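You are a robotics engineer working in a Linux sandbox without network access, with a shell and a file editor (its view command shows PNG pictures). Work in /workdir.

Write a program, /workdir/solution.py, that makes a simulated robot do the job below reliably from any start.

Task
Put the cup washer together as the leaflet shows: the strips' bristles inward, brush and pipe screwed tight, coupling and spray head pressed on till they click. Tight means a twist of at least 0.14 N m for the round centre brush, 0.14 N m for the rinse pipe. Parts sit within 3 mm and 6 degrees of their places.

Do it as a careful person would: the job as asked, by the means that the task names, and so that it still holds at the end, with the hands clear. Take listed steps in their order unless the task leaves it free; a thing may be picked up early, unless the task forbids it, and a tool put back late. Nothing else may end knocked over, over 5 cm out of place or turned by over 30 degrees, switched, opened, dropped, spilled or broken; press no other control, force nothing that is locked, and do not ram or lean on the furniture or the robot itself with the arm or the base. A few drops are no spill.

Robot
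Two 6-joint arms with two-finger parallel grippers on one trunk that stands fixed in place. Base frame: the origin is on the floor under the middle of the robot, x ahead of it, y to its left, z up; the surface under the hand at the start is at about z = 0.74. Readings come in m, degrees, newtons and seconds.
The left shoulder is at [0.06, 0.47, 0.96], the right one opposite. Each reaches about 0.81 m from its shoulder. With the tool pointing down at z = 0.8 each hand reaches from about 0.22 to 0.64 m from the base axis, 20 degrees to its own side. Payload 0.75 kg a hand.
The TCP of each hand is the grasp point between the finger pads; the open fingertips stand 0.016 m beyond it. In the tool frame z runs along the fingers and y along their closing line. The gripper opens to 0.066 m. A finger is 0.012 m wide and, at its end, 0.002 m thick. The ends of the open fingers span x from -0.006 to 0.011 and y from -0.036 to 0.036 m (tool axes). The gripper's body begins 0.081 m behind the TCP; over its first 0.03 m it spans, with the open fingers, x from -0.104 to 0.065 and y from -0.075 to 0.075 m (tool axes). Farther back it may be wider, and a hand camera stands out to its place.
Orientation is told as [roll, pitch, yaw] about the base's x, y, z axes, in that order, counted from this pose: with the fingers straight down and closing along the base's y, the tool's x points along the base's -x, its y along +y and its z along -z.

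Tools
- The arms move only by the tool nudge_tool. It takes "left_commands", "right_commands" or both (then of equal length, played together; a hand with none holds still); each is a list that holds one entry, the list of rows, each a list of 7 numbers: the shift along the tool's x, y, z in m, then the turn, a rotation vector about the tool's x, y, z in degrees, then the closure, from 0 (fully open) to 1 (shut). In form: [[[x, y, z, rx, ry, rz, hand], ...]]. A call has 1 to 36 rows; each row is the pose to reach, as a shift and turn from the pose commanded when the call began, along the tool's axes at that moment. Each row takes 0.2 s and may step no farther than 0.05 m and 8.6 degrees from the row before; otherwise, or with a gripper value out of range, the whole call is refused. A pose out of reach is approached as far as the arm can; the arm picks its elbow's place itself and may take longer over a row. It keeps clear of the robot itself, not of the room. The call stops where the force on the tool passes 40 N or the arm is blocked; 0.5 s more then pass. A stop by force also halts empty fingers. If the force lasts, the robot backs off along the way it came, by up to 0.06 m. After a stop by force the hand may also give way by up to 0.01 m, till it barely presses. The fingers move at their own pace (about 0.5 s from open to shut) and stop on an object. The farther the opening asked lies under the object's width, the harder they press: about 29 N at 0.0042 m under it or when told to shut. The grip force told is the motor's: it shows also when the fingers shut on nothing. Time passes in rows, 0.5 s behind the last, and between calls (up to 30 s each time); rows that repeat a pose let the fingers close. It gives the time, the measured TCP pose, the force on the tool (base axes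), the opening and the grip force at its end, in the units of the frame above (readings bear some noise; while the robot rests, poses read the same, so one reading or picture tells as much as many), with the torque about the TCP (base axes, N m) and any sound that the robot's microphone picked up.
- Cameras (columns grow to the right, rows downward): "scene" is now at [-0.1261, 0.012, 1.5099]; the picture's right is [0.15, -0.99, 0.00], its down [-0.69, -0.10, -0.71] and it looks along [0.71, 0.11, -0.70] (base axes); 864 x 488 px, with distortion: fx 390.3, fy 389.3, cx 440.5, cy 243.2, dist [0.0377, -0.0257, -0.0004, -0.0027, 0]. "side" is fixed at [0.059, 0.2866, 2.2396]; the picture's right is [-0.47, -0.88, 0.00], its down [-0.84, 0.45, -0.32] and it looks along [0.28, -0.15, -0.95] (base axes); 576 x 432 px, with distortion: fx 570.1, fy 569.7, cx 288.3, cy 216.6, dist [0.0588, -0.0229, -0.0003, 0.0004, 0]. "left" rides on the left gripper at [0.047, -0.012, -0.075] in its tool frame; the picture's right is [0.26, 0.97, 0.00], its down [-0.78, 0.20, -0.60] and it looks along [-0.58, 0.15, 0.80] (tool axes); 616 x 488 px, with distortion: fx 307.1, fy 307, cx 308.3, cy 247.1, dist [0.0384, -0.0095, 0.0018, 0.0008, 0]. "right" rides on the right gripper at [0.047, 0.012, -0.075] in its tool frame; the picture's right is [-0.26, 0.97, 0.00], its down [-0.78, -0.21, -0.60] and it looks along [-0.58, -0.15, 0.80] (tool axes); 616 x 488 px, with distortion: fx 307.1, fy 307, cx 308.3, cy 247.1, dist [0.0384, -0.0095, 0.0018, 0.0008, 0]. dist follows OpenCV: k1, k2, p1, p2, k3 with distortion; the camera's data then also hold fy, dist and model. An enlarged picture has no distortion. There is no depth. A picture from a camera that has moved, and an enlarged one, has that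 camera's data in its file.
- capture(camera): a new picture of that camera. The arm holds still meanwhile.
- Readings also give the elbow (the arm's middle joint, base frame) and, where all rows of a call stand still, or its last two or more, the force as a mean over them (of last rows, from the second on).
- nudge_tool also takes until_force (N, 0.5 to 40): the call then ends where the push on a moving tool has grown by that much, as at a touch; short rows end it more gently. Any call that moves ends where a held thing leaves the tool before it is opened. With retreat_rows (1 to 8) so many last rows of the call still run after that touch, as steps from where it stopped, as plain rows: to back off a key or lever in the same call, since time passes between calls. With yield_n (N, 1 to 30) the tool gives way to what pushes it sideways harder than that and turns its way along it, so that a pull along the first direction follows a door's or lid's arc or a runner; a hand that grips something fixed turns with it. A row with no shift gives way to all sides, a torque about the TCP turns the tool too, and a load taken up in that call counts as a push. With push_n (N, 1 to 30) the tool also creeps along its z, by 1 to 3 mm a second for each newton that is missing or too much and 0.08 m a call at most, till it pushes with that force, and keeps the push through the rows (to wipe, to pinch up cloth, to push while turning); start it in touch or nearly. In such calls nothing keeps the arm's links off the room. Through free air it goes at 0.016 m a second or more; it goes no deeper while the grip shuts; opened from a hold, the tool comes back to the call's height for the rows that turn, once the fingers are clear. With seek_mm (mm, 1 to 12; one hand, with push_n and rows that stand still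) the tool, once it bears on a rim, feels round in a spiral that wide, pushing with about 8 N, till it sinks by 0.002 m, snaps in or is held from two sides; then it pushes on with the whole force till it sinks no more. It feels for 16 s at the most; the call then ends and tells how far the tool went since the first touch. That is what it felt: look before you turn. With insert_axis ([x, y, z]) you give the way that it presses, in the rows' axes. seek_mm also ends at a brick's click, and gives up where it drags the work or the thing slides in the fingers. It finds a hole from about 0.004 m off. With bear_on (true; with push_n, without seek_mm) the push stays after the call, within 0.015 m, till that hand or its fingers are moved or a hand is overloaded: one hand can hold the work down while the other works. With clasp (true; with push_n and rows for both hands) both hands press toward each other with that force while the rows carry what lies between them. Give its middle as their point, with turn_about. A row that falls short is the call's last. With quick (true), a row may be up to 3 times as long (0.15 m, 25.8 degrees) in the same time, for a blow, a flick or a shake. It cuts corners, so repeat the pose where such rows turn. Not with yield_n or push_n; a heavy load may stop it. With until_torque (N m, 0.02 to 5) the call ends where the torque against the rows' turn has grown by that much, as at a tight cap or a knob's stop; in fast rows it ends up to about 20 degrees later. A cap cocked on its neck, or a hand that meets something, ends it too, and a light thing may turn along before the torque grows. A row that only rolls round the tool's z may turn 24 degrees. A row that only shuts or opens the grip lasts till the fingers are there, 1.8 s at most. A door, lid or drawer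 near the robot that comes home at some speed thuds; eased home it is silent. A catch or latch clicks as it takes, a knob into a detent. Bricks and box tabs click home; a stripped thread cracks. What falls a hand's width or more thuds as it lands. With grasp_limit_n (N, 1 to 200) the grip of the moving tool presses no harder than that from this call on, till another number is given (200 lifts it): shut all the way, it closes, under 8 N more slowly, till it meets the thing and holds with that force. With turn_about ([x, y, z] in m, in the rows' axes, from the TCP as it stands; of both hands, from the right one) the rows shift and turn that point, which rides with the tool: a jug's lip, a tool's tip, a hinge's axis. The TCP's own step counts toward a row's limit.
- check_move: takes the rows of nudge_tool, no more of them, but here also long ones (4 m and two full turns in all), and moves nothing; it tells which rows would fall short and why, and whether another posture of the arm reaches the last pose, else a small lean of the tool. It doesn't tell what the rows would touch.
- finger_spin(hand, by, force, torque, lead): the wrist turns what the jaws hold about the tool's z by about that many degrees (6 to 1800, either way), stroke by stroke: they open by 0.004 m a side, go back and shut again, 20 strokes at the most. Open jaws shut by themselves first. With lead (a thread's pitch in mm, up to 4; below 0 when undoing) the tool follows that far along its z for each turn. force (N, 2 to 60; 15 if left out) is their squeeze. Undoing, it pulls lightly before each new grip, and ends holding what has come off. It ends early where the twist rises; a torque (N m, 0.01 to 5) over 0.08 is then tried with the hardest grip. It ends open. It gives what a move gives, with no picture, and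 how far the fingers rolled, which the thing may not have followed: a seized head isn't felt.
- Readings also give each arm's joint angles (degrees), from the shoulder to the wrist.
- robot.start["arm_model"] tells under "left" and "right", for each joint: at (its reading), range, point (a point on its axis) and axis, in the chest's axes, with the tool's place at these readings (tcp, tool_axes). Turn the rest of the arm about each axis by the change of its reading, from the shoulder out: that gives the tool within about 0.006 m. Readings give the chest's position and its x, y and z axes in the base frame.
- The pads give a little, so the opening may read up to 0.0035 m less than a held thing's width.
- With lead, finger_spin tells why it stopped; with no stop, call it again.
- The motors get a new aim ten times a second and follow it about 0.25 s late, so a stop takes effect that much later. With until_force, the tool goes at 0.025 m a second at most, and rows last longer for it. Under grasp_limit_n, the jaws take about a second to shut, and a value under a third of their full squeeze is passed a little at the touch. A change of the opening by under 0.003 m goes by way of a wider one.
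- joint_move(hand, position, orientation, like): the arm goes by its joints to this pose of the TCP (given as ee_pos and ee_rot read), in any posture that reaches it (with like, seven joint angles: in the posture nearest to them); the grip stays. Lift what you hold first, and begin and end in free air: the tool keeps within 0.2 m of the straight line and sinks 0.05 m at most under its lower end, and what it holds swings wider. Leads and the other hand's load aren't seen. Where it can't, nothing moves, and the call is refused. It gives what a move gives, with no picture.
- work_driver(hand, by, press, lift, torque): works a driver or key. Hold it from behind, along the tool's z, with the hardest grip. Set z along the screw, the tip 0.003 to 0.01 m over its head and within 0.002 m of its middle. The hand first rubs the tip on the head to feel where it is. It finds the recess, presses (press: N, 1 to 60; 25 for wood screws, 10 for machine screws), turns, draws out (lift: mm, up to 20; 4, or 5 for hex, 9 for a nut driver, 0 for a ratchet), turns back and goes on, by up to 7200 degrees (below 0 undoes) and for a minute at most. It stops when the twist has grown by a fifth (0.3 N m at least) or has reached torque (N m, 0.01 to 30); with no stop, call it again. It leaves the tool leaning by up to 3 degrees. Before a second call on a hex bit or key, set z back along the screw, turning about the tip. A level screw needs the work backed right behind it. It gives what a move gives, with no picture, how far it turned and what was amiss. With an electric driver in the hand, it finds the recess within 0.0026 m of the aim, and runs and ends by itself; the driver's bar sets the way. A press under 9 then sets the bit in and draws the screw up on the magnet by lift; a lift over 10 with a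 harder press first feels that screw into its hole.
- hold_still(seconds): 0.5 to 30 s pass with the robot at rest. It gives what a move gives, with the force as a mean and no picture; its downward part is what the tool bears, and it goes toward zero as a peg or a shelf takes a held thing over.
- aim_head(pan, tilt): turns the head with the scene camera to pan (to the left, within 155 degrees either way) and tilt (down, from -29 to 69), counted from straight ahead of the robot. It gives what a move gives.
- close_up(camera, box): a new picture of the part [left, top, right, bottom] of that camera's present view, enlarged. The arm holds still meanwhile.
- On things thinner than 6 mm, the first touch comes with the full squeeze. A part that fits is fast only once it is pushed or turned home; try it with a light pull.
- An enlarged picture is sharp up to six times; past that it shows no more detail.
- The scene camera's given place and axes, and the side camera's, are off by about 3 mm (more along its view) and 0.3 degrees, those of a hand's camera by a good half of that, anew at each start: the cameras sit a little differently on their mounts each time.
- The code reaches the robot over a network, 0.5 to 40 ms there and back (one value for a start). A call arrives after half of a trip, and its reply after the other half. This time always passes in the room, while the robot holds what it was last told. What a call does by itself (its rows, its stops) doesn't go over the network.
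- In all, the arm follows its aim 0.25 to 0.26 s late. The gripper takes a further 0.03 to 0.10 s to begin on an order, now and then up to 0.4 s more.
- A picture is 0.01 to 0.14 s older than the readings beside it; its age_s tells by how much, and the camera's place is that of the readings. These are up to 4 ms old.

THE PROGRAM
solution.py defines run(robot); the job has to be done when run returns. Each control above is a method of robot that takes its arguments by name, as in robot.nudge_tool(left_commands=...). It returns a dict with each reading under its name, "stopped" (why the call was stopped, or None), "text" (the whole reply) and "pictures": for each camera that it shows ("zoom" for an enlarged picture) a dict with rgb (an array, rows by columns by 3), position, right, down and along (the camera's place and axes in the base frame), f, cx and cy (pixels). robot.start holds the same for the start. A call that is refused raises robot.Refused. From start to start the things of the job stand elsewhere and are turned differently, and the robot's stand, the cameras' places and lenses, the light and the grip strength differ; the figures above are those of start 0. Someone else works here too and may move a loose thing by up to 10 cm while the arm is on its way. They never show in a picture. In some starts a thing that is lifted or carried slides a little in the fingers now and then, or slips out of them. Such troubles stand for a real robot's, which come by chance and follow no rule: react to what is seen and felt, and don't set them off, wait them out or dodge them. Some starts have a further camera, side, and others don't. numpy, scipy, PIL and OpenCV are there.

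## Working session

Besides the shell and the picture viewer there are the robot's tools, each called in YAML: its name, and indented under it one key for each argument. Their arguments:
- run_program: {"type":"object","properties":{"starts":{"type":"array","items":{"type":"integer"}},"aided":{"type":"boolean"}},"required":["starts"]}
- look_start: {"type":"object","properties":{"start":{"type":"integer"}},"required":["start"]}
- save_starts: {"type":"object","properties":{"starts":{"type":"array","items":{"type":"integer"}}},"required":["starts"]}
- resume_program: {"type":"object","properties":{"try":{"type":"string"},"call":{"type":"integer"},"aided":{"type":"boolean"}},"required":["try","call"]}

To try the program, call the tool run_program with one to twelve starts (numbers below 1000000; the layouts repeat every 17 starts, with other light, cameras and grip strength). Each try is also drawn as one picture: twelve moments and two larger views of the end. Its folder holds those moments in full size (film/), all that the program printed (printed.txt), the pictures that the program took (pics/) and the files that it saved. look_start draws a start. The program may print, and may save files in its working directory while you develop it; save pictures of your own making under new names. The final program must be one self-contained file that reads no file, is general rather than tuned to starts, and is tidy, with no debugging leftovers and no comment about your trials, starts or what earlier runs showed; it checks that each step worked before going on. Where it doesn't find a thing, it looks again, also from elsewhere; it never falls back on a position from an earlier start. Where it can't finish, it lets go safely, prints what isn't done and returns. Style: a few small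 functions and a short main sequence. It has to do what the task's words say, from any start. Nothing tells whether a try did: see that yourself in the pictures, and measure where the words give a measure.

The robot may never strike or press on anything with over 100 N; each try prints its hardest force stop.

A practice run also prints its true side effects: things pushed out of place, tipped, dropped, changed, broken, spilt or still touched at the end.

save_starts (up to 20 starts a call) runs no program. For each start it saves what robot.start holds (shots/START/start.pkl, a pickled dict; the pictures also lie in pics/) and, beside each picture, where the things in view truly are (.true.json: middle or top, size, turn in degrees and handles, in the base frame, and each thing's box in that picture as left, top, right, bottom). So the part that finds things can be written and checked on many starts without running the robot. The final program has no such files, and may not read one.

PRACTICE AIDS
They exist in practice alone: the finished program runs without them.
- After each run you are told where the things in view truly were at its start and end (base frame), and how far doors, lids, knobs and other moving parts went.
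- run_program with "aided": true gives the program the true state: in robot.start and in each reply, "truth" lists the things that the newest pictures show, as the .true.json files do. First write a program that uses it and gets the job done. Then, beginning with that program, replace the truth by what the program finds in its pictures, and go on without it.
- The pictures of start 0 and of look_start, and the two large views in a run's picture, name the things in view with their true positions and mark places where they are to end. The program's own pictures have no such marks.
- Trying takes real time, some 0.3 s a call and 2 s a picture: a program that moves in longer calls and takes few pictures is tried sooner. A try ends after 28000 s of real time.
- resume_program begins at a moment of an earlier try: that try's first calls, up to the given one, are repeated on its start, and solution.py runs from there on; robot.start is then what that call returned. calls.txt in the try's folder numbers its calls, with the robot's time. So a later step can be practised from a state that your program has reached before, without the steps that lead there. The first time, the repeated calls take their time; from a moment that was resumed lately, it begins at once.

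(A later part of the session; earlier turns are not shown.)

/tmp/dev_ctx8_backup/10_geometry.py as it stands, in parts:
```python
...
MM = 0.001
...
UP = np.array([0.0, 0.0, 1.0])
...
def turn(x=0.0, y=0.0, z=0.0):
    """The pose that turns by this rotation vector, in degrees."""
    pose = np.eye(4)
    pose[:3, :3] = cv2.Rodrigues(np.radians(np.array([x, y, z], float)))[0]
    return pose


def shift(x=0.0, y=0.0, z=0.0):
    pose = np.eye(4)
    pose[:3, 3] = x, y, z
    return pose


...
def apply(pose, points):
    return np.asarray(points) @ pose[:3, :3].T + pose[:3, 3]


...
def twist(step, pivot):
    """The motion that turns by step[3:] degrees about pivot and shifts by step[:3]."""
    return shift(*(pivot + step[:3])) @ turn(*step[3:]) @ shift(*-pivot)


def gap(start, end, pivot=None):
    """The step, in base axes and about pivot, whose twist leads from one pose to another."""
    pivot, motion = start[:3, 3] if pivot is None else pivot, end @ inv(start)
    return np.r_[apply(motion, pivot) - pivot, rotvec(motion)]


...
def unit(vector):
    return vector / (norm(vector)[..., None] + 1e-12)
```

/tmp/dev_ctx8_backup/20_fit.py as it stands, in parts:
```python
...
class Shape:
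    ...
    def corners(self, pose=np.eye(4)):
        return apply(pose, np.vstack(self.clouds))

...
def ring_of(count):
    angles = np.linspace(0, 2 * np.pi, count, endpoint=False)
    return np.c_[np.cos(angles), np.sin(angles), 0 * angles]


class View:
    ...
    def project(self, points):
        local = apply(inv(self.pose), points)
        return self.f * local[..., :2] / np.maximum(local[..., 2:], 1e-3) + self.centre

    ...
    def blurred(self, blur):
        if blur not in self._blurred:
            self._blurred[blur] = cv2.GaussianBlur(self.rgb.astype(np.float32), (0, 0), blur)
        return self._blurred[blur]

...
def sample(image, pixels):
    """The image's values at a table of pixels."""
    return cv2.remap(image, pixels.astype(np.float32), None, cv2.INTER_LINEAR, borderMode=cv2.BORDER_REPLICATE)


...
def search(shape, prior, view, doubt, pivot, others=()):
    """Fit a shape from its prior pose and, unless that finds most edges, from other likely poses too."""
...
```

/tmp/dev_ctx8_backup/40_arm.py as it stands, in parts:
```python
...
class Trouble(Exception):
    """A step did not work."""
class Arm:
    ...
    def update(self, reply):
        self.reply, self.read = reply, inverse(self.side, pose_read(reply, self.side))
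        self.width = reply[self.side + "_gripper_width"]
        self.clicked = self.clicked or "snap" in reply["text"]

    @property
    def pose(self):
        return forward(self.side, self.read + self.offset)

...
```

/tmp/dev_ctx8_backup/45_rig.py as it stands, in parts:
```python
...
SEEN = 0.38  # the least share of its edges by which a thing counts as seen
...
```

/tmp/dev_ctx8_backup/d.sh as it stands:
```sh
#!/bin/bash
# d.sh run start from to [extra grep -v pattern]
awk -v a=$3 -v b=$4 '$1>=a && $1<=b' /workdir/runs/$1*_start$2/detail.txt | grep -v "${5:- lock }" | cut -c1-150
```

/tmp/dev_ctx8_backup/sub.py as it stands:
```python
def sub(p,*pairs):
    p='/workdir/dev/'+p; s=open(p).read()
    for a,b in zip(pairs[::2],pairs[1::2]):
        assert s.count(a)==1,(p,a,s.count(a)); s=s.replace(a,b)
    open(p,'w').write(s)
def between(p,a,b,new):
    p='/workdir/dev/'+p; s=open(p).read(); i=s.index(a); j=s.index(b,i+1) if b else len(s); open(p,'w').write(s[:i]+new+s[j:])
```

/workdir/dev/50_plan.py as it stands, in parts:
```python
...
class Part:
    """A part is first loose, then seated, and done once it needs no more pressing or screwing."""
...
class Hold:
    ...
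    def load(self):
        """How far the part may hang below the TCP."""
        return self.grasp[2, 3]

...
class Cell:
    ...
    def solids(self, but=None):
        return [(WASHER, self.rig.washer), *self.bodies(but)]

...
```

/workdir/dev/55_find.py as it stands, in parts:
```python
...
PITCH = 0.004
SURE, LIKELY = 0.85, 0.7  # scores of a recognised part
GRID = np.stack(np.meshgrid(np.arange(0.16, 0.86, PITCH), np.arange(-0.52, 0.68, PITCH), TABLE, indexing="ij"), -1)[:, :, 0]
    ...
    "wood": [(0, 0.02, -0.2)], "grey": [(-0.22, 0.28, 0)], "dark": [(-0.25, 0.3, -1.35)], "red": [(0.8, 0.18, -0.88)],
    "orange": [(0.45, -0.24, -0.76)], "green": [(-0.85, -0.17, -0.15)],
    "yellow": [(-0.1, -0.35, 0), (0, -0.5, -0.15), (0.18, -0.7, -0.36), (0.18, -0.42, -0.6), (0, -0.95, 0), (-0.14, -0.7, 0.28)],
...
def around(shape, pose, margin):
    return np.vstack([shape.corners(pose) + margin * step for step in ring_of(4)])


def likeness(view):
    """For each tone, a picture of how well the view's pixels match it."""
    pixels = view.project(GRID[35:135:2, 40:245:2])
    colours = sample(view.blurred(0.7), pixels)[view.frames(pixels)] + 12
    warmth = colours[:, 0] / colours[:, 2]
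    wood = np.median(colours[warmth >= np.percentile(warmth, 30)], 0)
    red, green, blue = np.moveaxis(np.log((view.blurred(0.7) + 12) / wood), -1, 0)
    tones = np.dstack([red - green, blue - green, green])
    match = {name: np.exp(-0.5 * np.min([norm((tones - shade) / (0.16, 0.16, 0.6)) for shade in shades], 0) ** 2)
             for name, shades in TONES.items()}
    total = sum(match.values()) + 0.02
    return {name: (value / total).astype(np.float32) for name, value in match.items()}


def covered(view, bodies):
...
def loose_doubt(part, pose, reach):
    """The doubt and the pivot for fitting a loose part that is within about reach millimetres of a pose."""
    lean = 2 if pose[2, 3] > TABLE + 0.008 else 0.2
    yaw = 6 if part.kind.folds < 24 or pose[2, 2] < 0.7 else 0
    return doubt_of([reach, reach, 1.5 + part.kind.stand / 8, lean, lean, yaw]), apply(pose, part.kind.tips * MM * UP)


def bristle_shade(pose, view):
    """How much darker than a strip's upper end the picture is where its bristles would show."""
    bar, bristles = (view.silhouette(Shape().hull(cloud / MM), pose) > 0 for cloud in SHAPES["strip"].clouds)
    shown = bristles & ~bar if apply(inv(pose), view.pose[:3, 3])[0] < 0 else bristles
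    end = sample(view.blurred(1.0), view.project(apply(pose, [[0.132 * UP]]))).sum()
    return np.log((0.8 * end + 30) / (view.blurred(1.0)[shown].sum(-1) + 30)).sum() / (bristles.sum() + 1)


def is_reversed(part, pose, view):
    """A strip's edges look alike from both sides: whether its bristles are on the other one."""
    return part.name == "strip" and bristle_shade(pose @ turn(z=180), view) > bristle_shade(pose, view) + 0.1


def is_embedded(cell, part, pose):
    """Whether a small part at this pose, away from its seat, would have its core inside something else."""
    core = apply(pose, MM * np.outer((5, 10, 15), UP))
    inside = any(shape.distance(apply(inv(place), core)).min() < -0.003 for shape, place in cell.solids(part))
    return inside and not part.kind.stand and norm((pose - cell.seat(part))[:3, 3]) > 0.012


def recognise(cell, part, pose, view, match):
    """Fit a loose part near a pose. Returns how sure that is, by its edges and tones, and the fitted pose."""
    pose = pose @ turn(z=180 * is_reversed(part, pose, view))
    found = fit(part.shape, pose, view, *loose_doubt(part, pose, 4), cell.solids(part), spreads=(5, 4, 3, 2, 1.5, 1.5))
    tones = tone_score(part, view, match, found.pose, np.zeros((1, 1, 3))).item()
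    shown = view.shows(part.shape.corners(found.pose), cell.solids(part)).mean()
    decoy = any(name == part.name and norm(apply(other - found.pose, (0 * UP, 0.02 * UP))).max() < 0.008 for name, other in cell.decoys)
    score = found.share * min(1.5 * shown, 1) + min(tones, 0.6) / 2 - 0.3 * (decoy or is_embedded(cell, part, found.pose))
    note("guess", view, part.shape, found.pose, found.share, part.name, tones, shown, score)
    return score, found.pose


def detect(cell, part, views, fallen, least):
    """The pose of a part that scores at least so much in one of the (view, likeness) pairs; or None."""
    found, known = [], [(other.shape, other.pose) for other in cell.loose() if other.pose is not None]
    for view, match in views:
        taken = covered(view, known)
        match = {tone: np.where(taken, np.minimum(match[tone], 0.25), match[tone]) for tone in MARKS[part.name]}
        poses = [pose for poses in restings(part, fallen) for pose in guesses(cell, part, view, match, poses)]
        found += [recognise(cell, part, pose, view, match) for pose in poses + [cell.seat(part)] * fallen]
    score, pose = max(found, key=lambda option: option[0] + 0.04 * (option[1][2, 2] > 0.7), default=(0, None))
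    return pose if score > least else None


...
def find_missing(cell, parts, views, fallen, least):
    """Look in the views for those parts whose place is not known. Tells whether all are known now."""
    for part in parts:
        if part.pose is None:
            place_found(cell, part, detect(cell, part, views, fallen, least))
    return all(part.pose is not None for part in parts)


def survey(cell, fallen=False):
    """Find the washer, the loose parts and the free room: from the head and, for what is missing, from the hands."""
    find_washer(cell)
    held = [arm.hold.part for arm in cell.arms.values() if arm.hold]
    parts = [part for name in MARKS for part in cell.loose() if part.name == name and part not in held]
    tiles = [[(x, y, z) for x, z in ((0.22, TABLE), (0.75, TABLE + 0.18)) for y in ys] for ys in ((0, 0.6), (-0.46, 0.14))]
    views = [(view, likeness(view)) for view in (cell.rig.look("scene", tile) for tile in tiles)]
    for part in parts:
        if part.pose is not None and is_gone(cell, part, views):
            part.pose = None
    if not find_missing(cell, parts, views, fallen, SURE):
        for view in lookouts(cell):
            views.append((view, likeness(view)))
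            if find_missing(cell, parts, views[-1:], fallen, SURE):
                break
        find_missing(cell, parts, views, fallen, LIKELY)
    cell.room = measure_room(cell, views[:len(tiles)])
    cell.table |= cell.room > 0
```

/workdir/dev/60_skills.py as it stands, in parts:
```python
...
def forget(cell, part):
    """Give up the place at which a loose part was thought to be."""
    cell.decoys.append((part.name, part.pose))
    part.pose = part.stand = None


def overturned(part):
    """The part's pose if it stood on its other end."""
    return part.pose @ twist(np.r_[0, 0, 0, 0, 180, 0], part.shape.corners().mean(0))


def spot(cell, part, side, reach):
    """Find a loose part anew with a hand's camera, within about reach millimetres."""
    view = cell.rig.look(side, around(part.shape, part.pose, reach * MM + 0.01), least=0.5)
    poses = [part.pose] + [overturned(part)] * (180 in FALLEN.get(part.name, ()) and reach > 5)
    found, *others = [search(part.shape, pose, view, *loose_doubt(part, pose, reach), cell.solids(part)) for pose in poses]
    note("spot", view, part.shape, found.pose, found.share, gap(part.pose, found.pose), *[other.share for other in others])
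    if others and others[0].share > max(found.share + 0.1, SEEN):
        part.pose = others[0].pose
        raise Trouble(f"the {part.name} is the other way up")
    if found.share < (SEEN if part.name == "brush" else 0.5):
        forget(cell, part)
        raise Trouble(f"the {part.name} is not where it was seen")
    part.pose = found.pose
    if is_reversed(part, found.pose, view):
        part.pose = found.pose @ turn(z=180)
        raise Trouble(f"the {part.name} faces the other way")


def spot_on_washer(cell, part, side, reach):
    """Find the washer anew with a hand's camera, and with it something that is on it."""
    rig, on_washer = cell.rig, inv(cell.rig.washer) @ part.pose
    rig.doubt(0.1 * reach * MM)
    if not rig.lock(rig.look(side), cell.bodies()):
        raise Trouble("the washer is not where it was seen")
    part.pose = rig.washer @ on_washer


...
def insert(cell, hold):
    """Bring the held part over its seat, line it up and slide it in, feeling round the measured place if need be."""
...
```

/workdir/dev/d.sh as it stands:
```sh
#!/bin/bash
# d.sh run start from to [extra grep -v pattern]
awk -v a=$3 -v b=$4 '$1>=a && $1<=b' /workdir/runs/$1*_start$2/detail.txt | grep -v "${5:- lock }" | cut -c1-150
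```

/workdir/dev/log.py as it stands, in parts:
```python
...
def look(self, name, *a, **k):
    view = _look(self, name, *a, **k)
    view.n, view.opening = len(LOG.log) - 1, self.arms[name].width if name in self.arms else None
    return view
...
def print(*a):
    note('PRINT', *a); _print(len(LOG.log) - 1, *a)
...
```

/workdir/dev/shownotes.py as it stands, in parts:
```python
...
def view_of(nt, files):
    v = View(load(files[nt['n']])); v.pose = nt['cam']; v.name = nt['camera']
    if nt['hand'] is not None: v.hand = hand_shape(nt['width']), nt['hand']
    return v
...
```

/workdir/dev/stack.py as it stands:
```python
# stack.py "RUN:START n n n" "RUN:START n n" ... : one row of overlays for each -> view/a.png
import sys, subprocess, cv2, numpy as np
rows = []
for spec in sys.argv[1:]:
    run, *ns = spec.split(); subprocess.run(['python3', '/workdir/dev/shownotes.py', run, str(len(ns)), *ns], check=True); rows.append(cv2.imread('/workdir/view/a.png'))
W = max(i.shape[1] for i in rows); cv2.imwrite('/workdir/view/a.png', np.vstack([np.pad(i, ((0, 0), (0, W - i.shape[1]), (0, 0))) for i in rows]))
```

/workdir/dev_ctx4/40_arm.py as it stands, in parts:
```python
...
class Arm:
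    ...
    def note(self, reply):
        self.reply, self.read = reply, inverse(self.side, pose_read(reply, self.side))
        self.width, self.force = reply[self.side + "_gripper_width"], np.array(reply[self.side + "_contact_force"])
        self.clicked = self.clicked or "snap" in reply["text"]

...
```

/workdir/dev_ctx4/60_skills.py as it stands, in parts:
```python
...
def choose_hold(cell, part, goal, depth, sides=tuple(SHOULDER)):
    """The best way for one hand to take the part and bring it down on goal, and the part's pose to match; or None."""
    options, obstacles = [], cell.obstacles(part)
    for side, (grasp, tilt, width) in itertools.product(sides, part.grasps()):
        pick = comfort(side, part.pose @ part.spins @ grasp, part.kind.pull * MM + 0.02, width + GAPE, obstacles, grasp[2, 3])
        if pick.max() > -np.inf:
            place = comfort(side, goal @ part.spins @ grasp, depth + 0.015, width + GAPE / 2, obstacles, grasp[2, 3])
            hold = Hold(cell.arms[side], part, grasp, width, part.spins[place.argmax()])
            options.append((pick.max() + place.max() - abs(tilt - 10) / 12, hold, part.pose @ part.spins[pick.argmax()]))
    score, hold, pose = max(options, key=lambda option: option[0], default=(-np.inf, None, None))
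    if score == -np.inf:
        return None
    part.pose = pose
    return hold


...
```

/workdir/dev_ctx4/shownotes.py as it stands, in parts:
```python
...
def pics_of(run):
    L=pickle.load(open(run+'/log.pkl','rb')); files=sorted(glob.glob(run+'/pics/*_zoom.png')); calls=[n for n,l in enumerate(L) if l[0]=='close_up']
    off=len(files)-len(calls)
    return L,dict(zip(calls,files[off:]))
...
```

```bash
cd /workdir && cat dev/log.py dev/build.sh dev/x_drop.py dev/tools.py dev/sub.py && ls dev runs | head -150 | tr '\n' ' '
```

```text
import pickle, time, traceback
class Log:
    def __init__(self, robot):
        self.robot, self.start, self.Refused, self.log, self.t = robot, robot.start, robot.Refused, [], 0
        self.add('start', {}, robot.start)
    def add(self, name, kw, r):
        d = {k: v for k, v in r.items() if k != 'pictures'}
        d['pictures'] = {c: {k: v for k, v in p.items() if k != 'rgb'} for c, p in (r.get('pictures') or {}).items()}
        self.t = r.get('t', self.t)
        if 'CELL' in globals(): d['rig'] = CELL.rig.state.copy(); d['bias'] = {s: a.bias.copy() for s, a in CELL.arms.items()}
        self.log.append((name, kw, d))
        if r.get('stopped') and 'until_torque' not in kw: note('STOPPED', r['stopped'])
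        if 'heard' in r.get('text', ''): note('HEARD', r['text'][r['text'].index('heard'):][:40].split('\n')[0])
    def __getattr__(self, name):
        def call(**kw):
            if self.t > globals().get('LIMIT', 2300): raise SystemError('time limit of the practice log')
            r = getattr(self.robot, name)(**kw)
            self.add(name, kw, r)
            return r
        return call
    def save(self):
        pickle.dump(self.log, open('log.pkl', 'wb')); pickle.dump(NOTES, open('notes.pkl', 'wb')); open('detail.txt', 'w').write('\n'.join(LINES) + '\n')
np.set_printoptions(precision=2, suppress=True, linewidth=200, formatter={'float': lambda x: f'{x:.3g}' if abs(x) < 100 else f'{x:.0f}'})
NOTES, LINES = [], []
def fmt(x):
    if isinstance(x, np.ndarray) and x.shape == (6,): return str(np.round(x * [1e3, 1e3, 1e3, 1, 1, 1], 1))
    if isinstance(x, np.ndarray) and x.shape == (4, 4): return f'{np.round(1e3 * x[:3, 3], 1)} lean {np.degrees(x[:2, 2]).round(1)} yaw {bearing(x[:3, 0]):.0f}'
    return f'{x:.3g}' if isinstance(x, float) else str(x)
def note(tag, *a):
    n = len(LOG.log) - 1
    if a and isinstance(a[0], View):
        view, shape, pose, share = a[:4]
        name = {id(v): k for k, v in {**SHAPES, 'washer': WASHER, 'washer+': WASHER_WITH_PIPE}.items()}.get(id(shape), '?')
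        NOTES.append(dict(tag=tag, n=view.n, name=name, cam=view.pose, pose=pose, share=share, camera=view.name, width=view.opening, hand=view.hand and view.hand[1], extra=a[4:]))
        if tag == 'guess': return
        a = (view.name[0], name, f'{share:.2f}', *a[4:])
    LINES.append(f'{n} t{LOG.t:.0f} {tag} ' + ' '.join(map(fmt, a)))
    if tag == 'STEP': LOG.save()
_look, _Cell, _run, _print = Rig.look, Cell, run, print
def look(self, name, *a, **k):
    view = _look(self, name, *a, **k)
    view.n, view.opening = len(LOG.log) - 1, self.arms[name].width if name in self.arms else None
    return view
Rig.look = look
def Cell(robot):
    global CELL
    CELL = _Cell(robot)
    return CELL
def print(*a):
    note('PRINT', *a); _print(len(LOG.log) - 1, *a)
def run(robot):
    global LOG
    LOG = Log(robot); t0 = time.process_time()
    try: globals().get('experiment', _run)(LOG)
    except Exception: _print(traceback.format_exc()[-900:]); note('CRASH', traceback.format_exc())
    finally: note('END', f'cpu {time.process_time() - t0:.0f}'); LOG.save()
#!/bin/bash
# build.sh final | dev [experiment.py]
cd /workdir
if [ "$1" = final ]; then cat dev/[0-9][0-9]_*.py | grep -v '^ *note(' > solution.py; else cat dev/[0-9][0-9]_*.py dev/log.py $2 > solution.py; fi
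python3 dev/names.py && python3 -c "import solution" && wc -l solution.py
WASHERS = {0: (0.483, 0.097), 1: (0.44, -0.056), 2: (0.527, 0.018), 3: (0.523, -0.005), 4: (0.49, 0.01), 5: (0.499, 0.039), 6: (0.564, -0.006), 7: (0.493, -0.006), 8: (0.474, 0.133), 9: (0.448, 0.07), 10: (0.635, 0.096), 11: (0.506, 0.082), 12: (0.526, 0.017), 13: (0.528, 0.032), 14: (0.489, 0.053), 15: (0.491, 0.068), 16: (0.448, 0.106)}
PLANS = {  # layout: parts to mount (* = dropped once, with a tilt)
    1: 'cage*50 sieve*40 coupling*50', 3: 'cage*20 sieve*60 coupling*30', 4: 'brush*0', 9: 'brush*20', 14: 'pipe*0 sleeve*50', 6: 'pipe*15 head*50',
    5: 'strip*0', 8: 'strip*10', 16: 'strip*20', 12: 'pipe sleeve*30 rest*50 head*25', 0: 'strip*5', 7: 'ring*30 cage*60',
}
LIMIT = 900
def experiment(robot):
    global pick
    cell, real_pick, drops = Cell(robot), pick, {}
    if not persist(cell, set_up): return
    n = min(WASHERS, key=lambda n: norm(cell.rig.washer[:2, 3] - WASHERS[n]))
    def pick(cell, hold):
        real_pick(cell, hold)
        if hold.part.name in drops:
            tilt, arm = drops.pop(hold.part.name), hold.arm
            room = [p for p in free_places(cell, proxy(hold), np.eye(4), [washer_place(cell)])]
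            goal = shift(*((room[0] if room else hold.origin) - arm.pose)[:2, 3]) @ arm.pose
            way = np.cross(goal[:3, 3] - SHOULDER[arm.side], UP) * (1, 1, 0)
            for sign in (1, -1):
                tilted = twist(np.r_[0, 0, 0, sign * tilt * unit(way)], goal[:3, 3]) @ goal
                if leeway(arm.side, tilted) > 0: arm.follow(swing(arm, tilted)); break
            note('DROP', hold.part.name, hold.pose); arm.grip(0.06); arm.hold = None
            raise Trouble('dropped on purpose')
    def proxy(hold):
        part = Part('rest'); part.pose = hold.origin; part.seat = hold.part.seat; return part
    for word in PLANS[n].split():
        name, _, tilt = word.partition('*')
        if tilt: drops[name] = float(tilt)
        part = next(p for p in cell.parts if p.name == name and not p.done)
        for p in cell.parts[:cell.parts.index(part)]:
            if not p.done: cell.parts.remove(p); cell.parts.append(p)
        print(name, persist(cell, mount, part))
import sys; sys.path.insert(0,'/workdir/dev')
from util import *
import time
def note(*a): pass
for _f in sorted(glob.glob('/workdir/dev/[0-9][0-9]_*.py')): exec(compile(open(_f).read(), _f, 'exec'))
np.set_printoptions(precision=2, suppress=True, linewidth=200)
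def draw(view,items,name=None,scale=1,gamma=1):
    im=cv2.resize(view.rgb[:,:,::-1],None,fx=scale,fy=scale,interpolation=cv2.INTER_CUBIC); im=(255*(im/255)**gamma).astype(np.uint8)
    for k,(sh,pose) in enumerate(items):
        _,px,_=visible_edges(sh,pose,view,[i for j,i in enumerate(items) if j!=k])
        for u,v in (px+0.5)*scale-0.5: cv2.circle(im,(int(u*16),int(v*16)),13,(0,0,255) if sh in (WASHER,WASHER_WITH_PIPE) else (255,255,0),-1,cv2.LINE_AA,4)
    if name: cv2.imwrite(name,im)
    return im
def show(g): return np.round(np.asarray(g)*[1e3,1e3,1e3,1,1,1],1)
from layouts import layout
TRUE = {'cage': 'tablet cage', 'sieve': 'sieve', 'coupling': 'coupling', 'brush': 'centre brush', 'strip': 'brush strip', 'ring': 'pot ring', 'pipe': 'rinse pipe', 'sleeve': 'valve sleeve', 'rest': 'cup rest', 'head': 'spray head'}
def tposes(things, name):
    ts = [t for t in things if TRUE[name] in t['name'] and 'holder' not in t['name']]
    return [shift(*t['centre'][:2], t['foot_top_z'][0]) @ turn(z=t['yaw'] - 90 * (name == 'strip')) @ shift(x=-0.009 * (name == 'strip')) for t in ts]
def twasher(things):
    W = [t for t in things if 'cup washer' in t['name']][0]; return shift(*W['centre'][:2], TABLE) @ turn(z=W['yaw'])
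def undist(p):
    K = np.array([[p['f'], 0, p['cx']], [0, p.get('fy', p['f']), p['cy']], [0, 0, 1]]); K2 = K.copy(); K2[1, 1] = p['f']
    return dict(p, rgb=cv2.undistort(p['rgb'], K, np.array(p['dist']), None, K2)) if p.get('dist') is not None else p
class Stub:
    def __init__(self, n): self.start = pickle.load(open(f'/workdir/shots/{n}/start.pkl', 'rb'))
def pics_of(run):
    L=pickle.load(open(run+'/log.pkl','rb')); files=sorted(glob.glob(run+'/pics/*_zoom.png'), key=lambda f: int(f.split('/')[-1].split('_')[0])); calls=[n for n,l in enumerate(L) if l[0]=='close_up']
    off=len(files)-len(calls)
    return L,dict(zip(calls,files[off:]))
def sheet(tiles, cols, name='view/a.png', width=1700):
    w=max(t.shape[1] for t in tiles); h=max(t.shape[0] for t in tiles); tiles=[np.pad(t,((0,h-t.shape[0]),(0,w-t.shape[1]),(0,0))) for t in tiles]; tiles+=[tiles[0]*0]*(-len(tiles)%cols)
    M=np.vstack([np.hstack(tiles[i:i+cols]) for i in range(0,len(tiles),cols)]); s=min(1,width/M.shape[1]); cv2.imwrite(name,cv2.resize(M,None,fx=s,fy=s,interpolation=cv2.INTER_AREA))
def sub(p,*pairs):
    p='/workdir/dev/'+p; s=open(p).read()
    for a,b in zip(pairs[::2],pairs[1::2]):
        assert s.count(a)==1,(p,a,s.count(a)); s=s.replace(a,b)
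    open(p,'w').write(s)
def between(p,a,b,new):
    p='/workdir/dev/'+p; s=open(p).read(); i=s.index(a); j=s.index(b,i+1) if b else len(s); open(p,'w').write(s[:i]+new+s[j:])
dev: 10_geometry.py 20_fit.py 25_shapes.py 30_kin.py 40_arm.py 45_rig.py 50_plan.py 55_find.py 60_skills.py 70_fasten.py 75_tow.py 90_main.py build.sh calib.py calls.py colours.py d.sh guesses.py layouts.py log.py mock.py mont.py moves.py names.py old plot.py plot_layouts.py shownotes.py slips.py stack.py state.py stiff.py sub.py t_detect.py t_facing.py t_find.py t_parts.py t_redetect.py t_search.py t_survey.py tools.py track.py util.py x_drop.py x_smoke.py  runs: 001_start0 003_start0 004_start0 005_start0 006_start1 006_start2 006_start3 006_start5 007_start1 008_start1 009_start1 010_start10 010_start6 011_start1 012_start9 013_start1 013_start9 014_start1 014_start9 015_start9 017_start33 018_start38 019_start52 019_start53 019_start58 019_start60 019_start66 020_start43 021_start102 021_start104 021_start107 021_start108 021_start109 021_start110 021_start112 021_start113 021_start114 021_start115 021_start117 021_start118 022_start137 022_start140 022_start141 
```

```bash
cd /workdir && cat dev/shownotes.py dev/t_survey.py dev/t_redetect.py dev/state.py dev/mock.py | head -190
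```

```text
# shownotes.py run cols n1 n2 ... : overlays of the fits noted for the pictures of those calls -> view/a.png
from tools import *
ALL = {**SHAPES, 'washer': WASHER, 'washer+': WASHER_WITH_PIPE}
def rundir(s):
    a, _, b = s.partition(':'); return sorted(glob.glob(f'/workdir/runs/{a}*' + (f'_start{b}' if b else '')))[0]
def view_of(nt, files):
    v = View(load(files[nt['n']])); v.pose = nt['cam']; v.name = nt['camera']
    if nt['hand'] is not None: v.hand = hand_shape(nt['width']), nt['hand']
    return v
if __name__ == '__main__':
    run = rundir(sys.argv[1]); cols = int(sys.argv[2]); L, files = pics_of(run); N = pickle.load(open(run + '/notes.pkl', 'rb')); tiles = []
    for arg in sys.argv[3:]:
        n = max(k for k in files if k <= int(arg.rstrip('r'))); nts = [x for x in N if x['n'] == n and x['tag'] != 'guess']
        if nts and not arg.endswith('r'):
            v = view_of(nts[0], files); im = draw(v, [(ALL[x['name']], v.pose @ inv(x['cam']) @ x['pose']) for x in nts])
        else: im = cv2.imread(files[n])
        im = cv2.resize(im, (int(im.shape[1] * 488 / im.shape[0]), 488))[:, :864]; cv2.putText(im, str(n), (5, 18), 0, 0.6, (0, 255, 255), 2); tiles.append(im)
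    sheet(tiles, cols)
# t_survey.py RUN:START ... : re-run the first survey on the logged tiles; prints errors, draws room
from shownotes import *
import tools
def resurvey(spec, verbose=True):
    run = rundir(spec); L, files = pics_of(run); N = pickle.load(open(run + '/notes.pkl', 'rb'))
    ns = sorted({x['n'] for x in N if x['tag'] == 'guess'})[:2]; start = int(run.split('start')[-1])
    cell = Cell(Stub(start % 17)); cell.rig.state = L[ns[0]][2]['rig']; views = []
    for n in ns:
        v = view_of([x for x in N if x['n'] == n][0], files); views.append((v, likeness(v)))
    things = {(t['name'], tuple(t['centre'])): t for l in L[:ns[1] + 1] for t in l[2].get('truth') or []}.values(); G = []
    tools.note = lambda tag, *a: G.append(a); out = []
    for name in MARKS:
        for part in [p for p in cell.parts if p.name == name]:
            G.clear(); place_found(cell, part, detect(cell, part, views, False, SURE)); T = tposes(things, name)
            err = lambda pose: min([norm((pose - t)[:2, 3]) * 1e3 for t in T], default=999)
            good = [g for g in G if err(g[2]) < 15]; bad = [g for g in G if err(g[2]) >= 15]; key = lambda g: g[-1]
            f = lambda gs: '-' if not gs else '%.2f(%.2f,%.2f)' % (lambda g: (g[-1], g[3], g[5]))(max(gs, key=key))
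            out.append(f"{name[:3]} {'NONE' if part.pose is None else 'ok' if err(part.pose) < 15 else 'WRONG%.2f,%.2f' % tuple(part.pose[:2, 3])} {f(good)}/{f(bad)}")
    cell.room = measure_room(cell, views)
    if verbose: print(spec, '|'.join(out))
    return cell, views
if __name__ == '__main__':
    tiles = []
    for spec in sys.argv[1:]:
        cell, views = resurvey(spec)
        top = np.zeros((*GRID.shape[:2], 3), np.uint8); fine = cv2.resize(GRID, None, fx=2.8, fy=2.8); top = np.zeros((*fine.shape[:2], 3), np.uint8)
        for v, m in views:
            px = v.project(fine); top[v.frames(px)] = sample(v.rgb, px)[v.frames(px)]
        top[cv2.resize(cell.room, fine.shape[1::-1], interpolation=cv2.INTER_NEAREST) == 0, 1] += 70
        tiles.append(np.ascontiguousarray(top[::-1, ::-1, ::-1]))
    sheet(tiles, 2)
# t_redetect.py RUN:START call name : re-run detect(fallen) for one part on the survey pictures from that call on
from shownotes import *
import tools
def redetect(spec, n0, name, count=2):
    run = rundir(spec); L, files = pics_of(run); N = pickle.load(open(run + '/notes.pkl', 'rb'))
    ns = sorted({x['n'] for x in N if x['tag'] == 'guess' and x['n'] >= n0})[:count]; start = int(run.split('start')[-1])
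    cell = Cell(Stub(start % 17)); cell.rig.state = L[ns[0]][2]['rig']; cell.table[:] = True
    views = [(v, likeness(v)) for v in (view_of([x for x in N if x['n'] == n][0], files) for n in ns)]
    G = []; tools.note = lambda tag, *a: G.append(a); part = [p for p in cell.parts if p.name == name][0]
    things = {t['name']: t for l in L[ns[0]:ns[-1] + 1] for t in l[2].get('truth') or []}
    print([(t['centre'], t.get('size')) for k, t in things.items() if TRUE[name] in k])
    t0 = time.time(); pose = detect(cell, part, views, True, 0.3); print(ns, f'{time.time() - t0:.0f}s'); G.sort(key=lambda g: -g[-1]); tiles = []
    for g in G[:6]:
        print('  ', (g[2][:3, 3] * 1e3).round(), g[2][:3, 2].round(2), 'share %.2f tone %.2f score %.2f' % (g[3], g[5], g[-1]))
        im = draw(g[0], [(g[1], g[2])], scale=3); c = (3 * g[0].project(part.shape.corners(g[2]).mean(0))).astype(int); tiles.append(np.pad(im, ((200, 200), (200, 200), (0, 0)))[c[1] + 60:c[1] + 340, c[0] + 60:c[0] + 340])
    sheet(tiles, 6)
if __name__ == '__main__': redetect(sys.argv[1], int(sys.argv[2]), sys.argv[3], *map(int, sys.argv[4:]))
# state(RUN:START, call) -> a Cell with the true places of that moment (upright parts), for planning tests
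from shownotes import *
import mock
def state(spec, n):
    run = rundir(spec); L = pickle.load(open(run + '/log.pkl', 'rb')); start = int(run.split('start')[-1]); cell = Cell(Stub(start % 17)); last = {}
    for l in L[:n + 1]:
        for name in {t['name'] for t in l[2].get('truth') or []}:
            ts = [t for t in l[2]['truth'] if t['name'] == name]
            if name != 'brush strip' or len(ts) == 4: last[name] = ts
    things = [t for ts in last.values() for t in ts]; cell.rig.place_washer(twasher(things))
    for name in MARKS:
        for part, pose in zip([p for p in cell.parts if p.name == name], tposes(things, name)):
            if norm((pose - cell.seat(part))[:2, 3]) < 0.01 or name == 'strip' and pose[2, 3] > 0.77: part.seated = part.done = True
            else: place_found(cell, part, pose)
    c0 = Cell(Stub(start % 17))
    for name in MARKS:
        for part, pose in zip([p for p in c0.parts if p.name == name], tposes(layout(start % 17), name)): place_found(c0, part, pose)
    cell.room = mock.room_for(start % 17, c0, None); cell.table = cell.room > 0
    return cell
# planning test on the true layouts: motions and vision are replaced
from tools import *
import tools
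def room_for(n, cell, things):
    x, y = GRID[..., 0], GRID[..., 1]; front = 0.35 if n == 10 else 0.23
    bare = ((x > front) & (x < front + 0.52) & (y < 0.55) & (y > -0.36)).astype(np.uint8)
    S = [p.pose for p in cell.parts if p.name == 'strip']; mid = np.mean([p[:3, 3] for p in S], 0); b, p = [q.pose[:3, 3] for q in cell.parts if q.name in ('brush', 'pipe')]
    for shape, pose in [(Shape().box((-32, -103, 0), (32, 103, 34)), shift(*mid[:2], TABLE) @ turn(z=bearing(S[0][:3, 0])) @ shift(x=0.003)), (Shape().box((-82, -35, 0), (88, 35, 16)), shift(*(b + p)[:2] / 2, TABLE) @ turn(z=bearing(b - p)))] + [q.stand for q in cell.parts if q.stand]:
        bare[shape.distance(apply(inv(pose), GRID + MM * UP)) < 0] = 0
    return PITCH * cv2.distanceTransform(bare, cv2.DIST_L2, 5)
HID = {5: ('cage', 0.66, 0.19)}
def play(n, seed=0):
    rng = np.random.default_rng(seed); things = layout(n); cell = Cell(Stub(n)); cell.rig.place_washer(twasher(things)); log = []
    for name in MARKS:
        for part, pose in zip([p for p in cell.parts if p.name == name], tposes(things, name)): place_found(cell, part, pose)
    cell.room = room_for(n, cell, things); st = {'x': 0}
    def note(tag, *a):
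        if tag == 'hold': log.append(f'{a[0][:3]}{a[1][0].upper()}{a[2]}')
        if tag == 'aside': log.append(f'[{a[0]}>{a[2][0]:.2f},{a[2][1]:.2f}]')
        if tag == 'nut': log.append(f'nut{a[0]}')
    def pick(cell, hold): hold.part.pose = None
    def set_down(hold, pose): hold.part.pose = pose
    def take(cell, hold, limit=0): st['hold'] = hold; st['tilt'] = np.degrees(np.arccos(-hold.grasp[2, 2])); hold.grasp = inv(hold.part.pose) @ hold.arm.pose
    def drag(arm, motion):
        h = st['hold']; g = gap(h.part.pose, motion @ h.part.pose); st['tow'] = h.part.pose[:3, 3]; h.grasp = inv(motion @ h.part.pose) @ arm.pose
        log.append(f'<{h.part.name}{arm.side[0].upper()}{st['tilt']:.0f} {norm(g[:3]) * 100:.0f}cm {g[5]:.0f}d>')
    def find_washer(cell):
        if 'tow' in st: cell.rig.place_washer(twist(rng.normal(size=6) * (0.003, 0.003, 0, 0, 0, 3), st.pop('tow')) @ cell.rig.washer)
    no = lambda *a, **k: None
    def screw(cell, part): hold_upright(cell, part)
    for arm in cell.arms.values(): arm.line = arm.reset = no
    vars(tools).update(note=note, pick=pick, set_down=set_down, take=take, drag=drag, find_washer=find_washer, screw=screw, let_go=no, park=no, park_both=no, insert=no, press_home=lambda h: True, inspect=lambda *a: True)
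    t0 = time.time()
    for part in cell.parts:
        if part.pose is None and part.name != 'strip': log.append(f'({part.name} unknown)'); part.seated = part.done = True; continue
        try: mount(cell, part)
        except Trouble as e: log.append(f'FAIL({e})'); part.seated = part.done = True
    W = cell.rig.washer; pot = apply(W, (-0.066, 0, 0))
    print(n, f'{time.time() - t0:.0f}s pot {pot[0]:.2f},{pot[1]:.2f} yaw {bearing(W[:3, 0]):.0f}:', ' '.join(log), flush=True)
if __name__ == '__main__':
    for n in sys.argv[1:]: play(int(n))
```

```bash
cd /workdir && export OMP_NUM_THREADS=1 OPENBLAS_NUM_THREADS=1 && cat > /tmp/e1.py <<'EOF'
import sys; sys.path.insert(0,'/workdir/dev')
from sub import *
sub('55_find.py',
'''SURE, LIKELY = 0.85, 0.7  # scores of a recognised part''',
'''CERTAIN, SURE, LIKELY = 0.97, 0.85, 0.68  # scores of a recognised part''',
'''"orange": [(0.45, -0.24, -0.76)],''', '''"orange": [(0.45, -0.24, -0.76), (0.25, -0.35, -0.3)],''',
'''    total = sum(match.values()) + 0.02
    return {name: (value / total).astype(np.float32) for name, value in match.items()}
''',
'''    total = sum(match.values()) + 0.02
    akin = {"orange": match["yellow"], "yellow": match["orange"]}
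    return {name: (value / (total - akin.get(name, 0))).astype(np.float32) for name, value in match.items()}
''')
between('55_find.py', 'def is_reversed(', 'def is_embedded(', '''def right_way_round(part, pose, view):
    """The edges of a strip, and of the cage, look alike when it is turned round: its pose as its tones tell."""
    if part.name == "strip" and bristle_shade(pose @ turn(z=180), view) > bristle_shade(pose, view) + 0.1:
        return pose @ turn(z=180)
    facing = unit(view.pose[:3, 3] - pose[:3, 3]) @ pose[:3, 2]
    if part.name == "cage" and abs(facing) > 0.3:
        end = sample(view.blurred(1.0), view.project(apply(pose, [[0.038 * UP * (facing > 0)]])))
        if (end.min() > 0.62 * end.max()) != (facing > 0):
            return pose @ shift(z=0.038) @ turn(y=180)
    return pose


''')
sub('55_find.py',
'''    pose = pose @ turn(z=180 * is_reversed(part, pose, view))
''', '''    pose = right_way_round(part, pose, view) if part.name == "strip" else pose
''',
'''    score = found.share * min(1.5 * shown, 1) + min(tones, 0.6) / 2 - 0.3 * (decoy or is_embedded(cell, part, found.pose))
''', '''    odd = 0.3 * (decoy or is_embedded(cell, part, found.pose)) + 0.08 * (pose[2, 2] < 0.7)
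    score = found.share * min(1.5 * shown, 1) + min(tones, 0.6) / 2 - odd
''',
'''key=lambda option: option[0] + 0.04 * (option[1][2, 2] > 0.7), default''', '''key=lambda option: option[0], default''',
'''    if not find_missing(cell, parts, views, fallen, SURE):
''', '''    if not any(find_missing(cell, parts, views, fallen, least) for least in (CERTAIN, SURE)):
''')
between('60_skills.py', 'def overturned(', 'def spot_on_washer(', '''def spot(cell, part, side, reach):
    """Find a loose part anew with a hand's camera, within about reach millimetres."""
    view = cell.rig.look(side, around(part.shape, part.pose, reach * MM + 0.01), least=0.5)
    found = search(part.shape, part.pose, view, *loose_doubt(part, part.pose, reach), cell.solids(part))
    note("spot", view, part.shape, found.pose, found.share, gap(part.pose, found.pose))
    if found.share < (SEEN if part.name == "brush" else 0.5):
        forget(cell, part)
        raise Trouble(f"the {part.name} is not where it was seen")
    part.pose = right_way_round(part, found.pose, view)
    if part.pose is not found.pose:
        raise Trouble(f"the {part.name} faces the other way")


''')
sub('40_arm.py', '''        self.clicked = self.clicked or "snap" in reply["text"]
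''', '''        self.clicked = "snap" in reply["text"] or self.clicked and "heard: pop" not in reply["text"]
''')
EOF
python3 /tmp/e1.py && cat > /tmp/t1.py <<'EOF'
import sys; sys.path.insert(0,'/workdir/dev')
from shownotes import *
import re, collections
C=collections.Counter(); R=collections.Counter()
for run in sorted(glob.glob('runs/02[12]*')):
    L, files = pics_of(run); N = pickle.load(open(run + '/notes.pkl', 'rb')); out=[]
    for l in L:
        t=l[2].get('text','')
        for m in re.findall(r'heard[^\n]*',t): C[re.sub(r'[\d.]+','#',m)]+=1
        for line in t.split('\n'):
            if 'reach' in line: R[re.sub(r'[\d.]+','#',line)[:200]]+=1
    for x in N:
        if x['tag']=='spot' and x['name'] in('head','cage'):
            v=view_of(x,files); part=Part(x['name']); pose=x['pose']
            if x['name']=='head':
                o=pose @ twist(np.r_[0,0,0,0,180,0], part.shape.corners().mean(0))
                a,b=[search(part.shape,p,v,*loose_doubt(part,p,10)) for p in (pose,o)]
                out.append(f"h{x['n']} {a.share:.2f}/{b.share:.2f}")
            else: out.append(f"c{x['n']} {'ok' if right_way_round(part,pose,v) is pose else 'REV'}")
    print(run[5:],' '.join(out))
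print(C); print(R)
EOF
python3 /tmp/t1.py
```

```text
021_start102 c16 ok c18 ok
021_start104 h32 0.84/0.65 h35 0.82/0.62 c54 ok c56 ok c118 ok c120 ok
021_start107 c22 ok c26 ok h127 0.82/0.69 h129 0.80/0.67 h697 0.83/0.52 h701 0.83/0.49
021_start108 c22 ok c24 ok h173 0.84/0.61 h175 0.82/0.60
021_start109 c19 ok c21 ok h876 0.79/0.42 h878 0.72/0.42
021_start110 c31 REV c44 ok c46 ok h796 0.81/0.54 h798 0.77/0.45
021_start112 c16 ok c20 ok c35 ok c37 ok h819 0.84/0.63 h821 0.83/0.60
021_start113 c31 ok c35 ok h215 0.83/0.62 h217 0.79/0.52 h909 0.41/0.28 h913 0.41/0.27 h915 0.40/0.27 h928 0.35/0.29 h948 0.87/0.79 h952 0.84/0.74 h1156 0.88/0.78 h1159 0.80/0.74 h1351 0.87/0.79 h1353 0.83/0.73 h1557 0.87/0.76 h1559 0.82/0.72 h1763 0.88/0.78 h1766 0.79/0.74 h1947 0.88/0.82 h1950 0.83/0.70
021_start114 c31 ok c33 ok h823 0.78/0.56 h825 0.75/0.50
021_start115 c31 ok c34 ok c72 ok c74 ok h948 0.76/0.52 h951 0.74/0.44
021_start117 c31 ok c33 ok c93 ok c96 ok h772 0.87/0.60 h774 0.85/0.56
021_start118 c22 ok c25 ok h721 0.82/0.61 h724 0.83/0.58
022_start137 c16 ok c29 REV c32 ok c67 ok c98 ok c100 ok c131 ok
022_start140 
022_start141 h23 0.26/0.16 h136 0.74/0.37 h138 0.70/0.41
Counter({'heard: snap': 21, 'heard: thud': 7, 'heard: pop': 2})
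Counter({"right hand out of reach, approached as far as the arm can: row # (row #: the arm would meet the robot's body; short by # m and # degrees)": 20})
```

```bash
cd /workdir && export OMP_NUM_THREADS=1 OPENBLAS_NUM_THREADS=1 && python3 dev/stack.py "021:113 948r 952r 217r" "021:110 31 44" "022:137 29" && dev/d.sh 021 110 25 50
```

```text
29 t84 STEP cage
29 t84 hold cage left 30 0.024
31 t90 spot l cage 0.18 [35 9 0.6 0 0 -0]
31 t90 PRINT Trouble: the cage is not where it was seen
42 t104 STEP cage
42 t104 hold cage left 10 0.024
44 t113 spot l cage 0.68 [2.1 -0.5 1.1 -0 -0 -0]
46 t115 spot l cage 0.67 [-0.2 0.1 0.5 -0.1 -0.1 0]
49 t120 took left cage 0.0226 0.024
```

View /workdir/view/a.png

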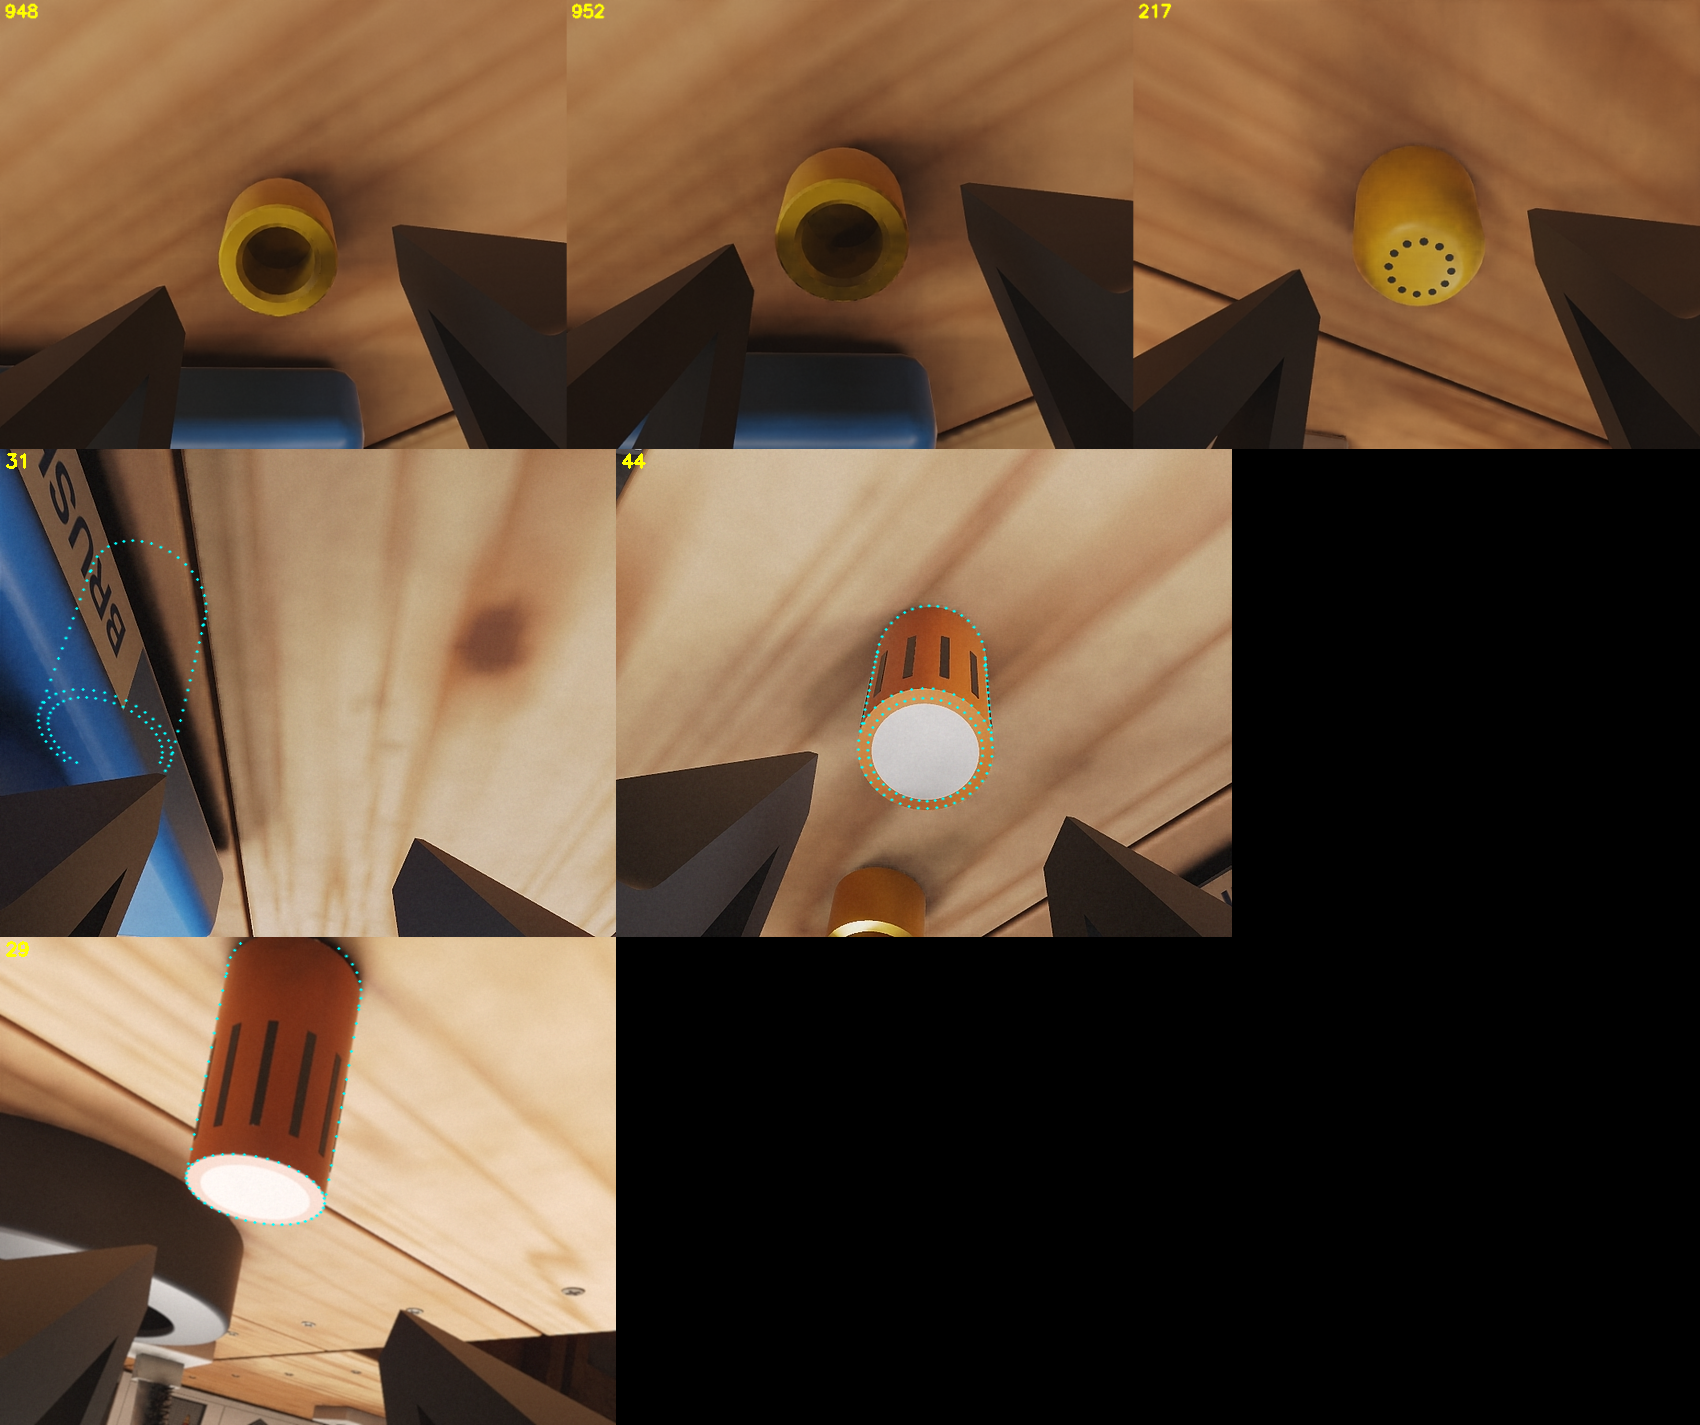

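```bash
cd /workdir && export OMP_NUM_THREADS=1 OPENBLAS_NUM_THREADS=1 && cat > /tmp/e1.py <<'EOF'
import sys; sys.path.insert(0,'/workdir/dev')
from sub import *
between('55_find.py', 'def right_way_round(', 'def is_embedded(', '''def looks_like_top(part, end, view):
    """Whether the end of a part at this pose is the cage's white lid or the head's closed crown."""
    middle, *rim = sample(view.blurred(1.0), view.project(apply(end, [[0 * UP, *0.0095 * ring_of(8)]])))[0]
    return middle.min() > 0.62 * middle.max() if part.name == "cage" else middle.sum() > 0.65 * np.median(np.sum(rim, 1))


def right_way_round(part, pose, view):
    """The edges of some parts look alike when they are turned round: the pose as their tones tell it."""
    if part.name == "strip" and bristle_shade(pose @ turn(z=180), view) > bristle_shade(pose, view) + 0.1:
        return pose @ turn(z=180)
    facing, top = unit(view.pose[:3, 3] - pose[:3, 3]) @ pose[:3, 2], pose @ shift(z=part.shape.corners()[:, 2].max())
    if part.name in ("cage", "head") and abs(facing) > 0.3:
        if looks_like_top(part, top if facing > 0 else pose, view) != (facing > 0):
            return top @ turn(y=180)
    return pose


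''')
EOF
python3 /tmp/e1.py && cat > /tmp/t1.py <<'EOF'
import sys; sys.path.insert(0,'/workdir/dev')
from shownotes import *
for run in sorted(glob.glob('runs/019*')+glob.glob('runs/02[12]*')):
    L, files = pics_of(run); N = pickle.load(open(run + '/notes.pkl', 'rb')); out=[]
    for x in N:
        if x['tag']=='spot' and x['name'] in('head',) and x['share']>.5:
            v=view_of(x,files); part=Part(x['name']); pose=x['pose']
            middle, *rim = sample(v.blurred(1.0), v.project(apply(pose@shift(z=0.022), [[0 * UP, *0.0095 * ring_of(8)]])))[0]
            out.append(f"h{x['n']} {middle.sum()/np.median(np.sum(rim,1)):.2f} {'ok' if right_way_round(part,pose,v) is pose else 'REV'}")
    print(run[5:],' '.join(out))
print(Part('head').shape.corners()[:,2].max())
EOF
python3 /tmp/t1.py
```

```text
019_start52 h643 0.83 ok h645 1.18 ok
019_start53 h63 1.01 ok h66 1.24 ok
019_start58 
019_start60 h686 0.85 ok h688 0.85 ok
019_start66 
021_start102 
021_start104 h32 1.10 ok h35 1.33 ok
021_start107 h127 1.35 ok h129 1.41 ok h697 1.00 ok h701 1.01 ok
021_start108 h173 1.26 ok h175 1.30 ok
021_start109 h876 1.14 ok h878 1.06 ok
021_start110 h796 1.01 ok h798 1.19 ok
021_start112 h819 1.18 ok h821 1.19 ok
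021_start113 h215 1.21 ok h217 1.23 ok h948 0.36 REV h952 0.40 REV h1156 0.33 REV h1159 0.44 REV h1351 0.33 REV h1353 0.42 REV h1557 0.34 REV h1559 0.43 REV h1763 0.35 REV h1766 0.40 REV h1947 0.30 REV h1950 0.41 REV
021_start114 h823 1.01 ok h825 0.86 ok
021_start115 h948 0.74 ok h951 0.88 ok
021_start117 h772 1.17 ok h774 1.14 ok
021_start118 h721 1.17 ok h724 1.27 ok
022_start137 
022_start140 
022_start141 h136 1.45 ok h138 1.30 ok
0.01966666666666667
```

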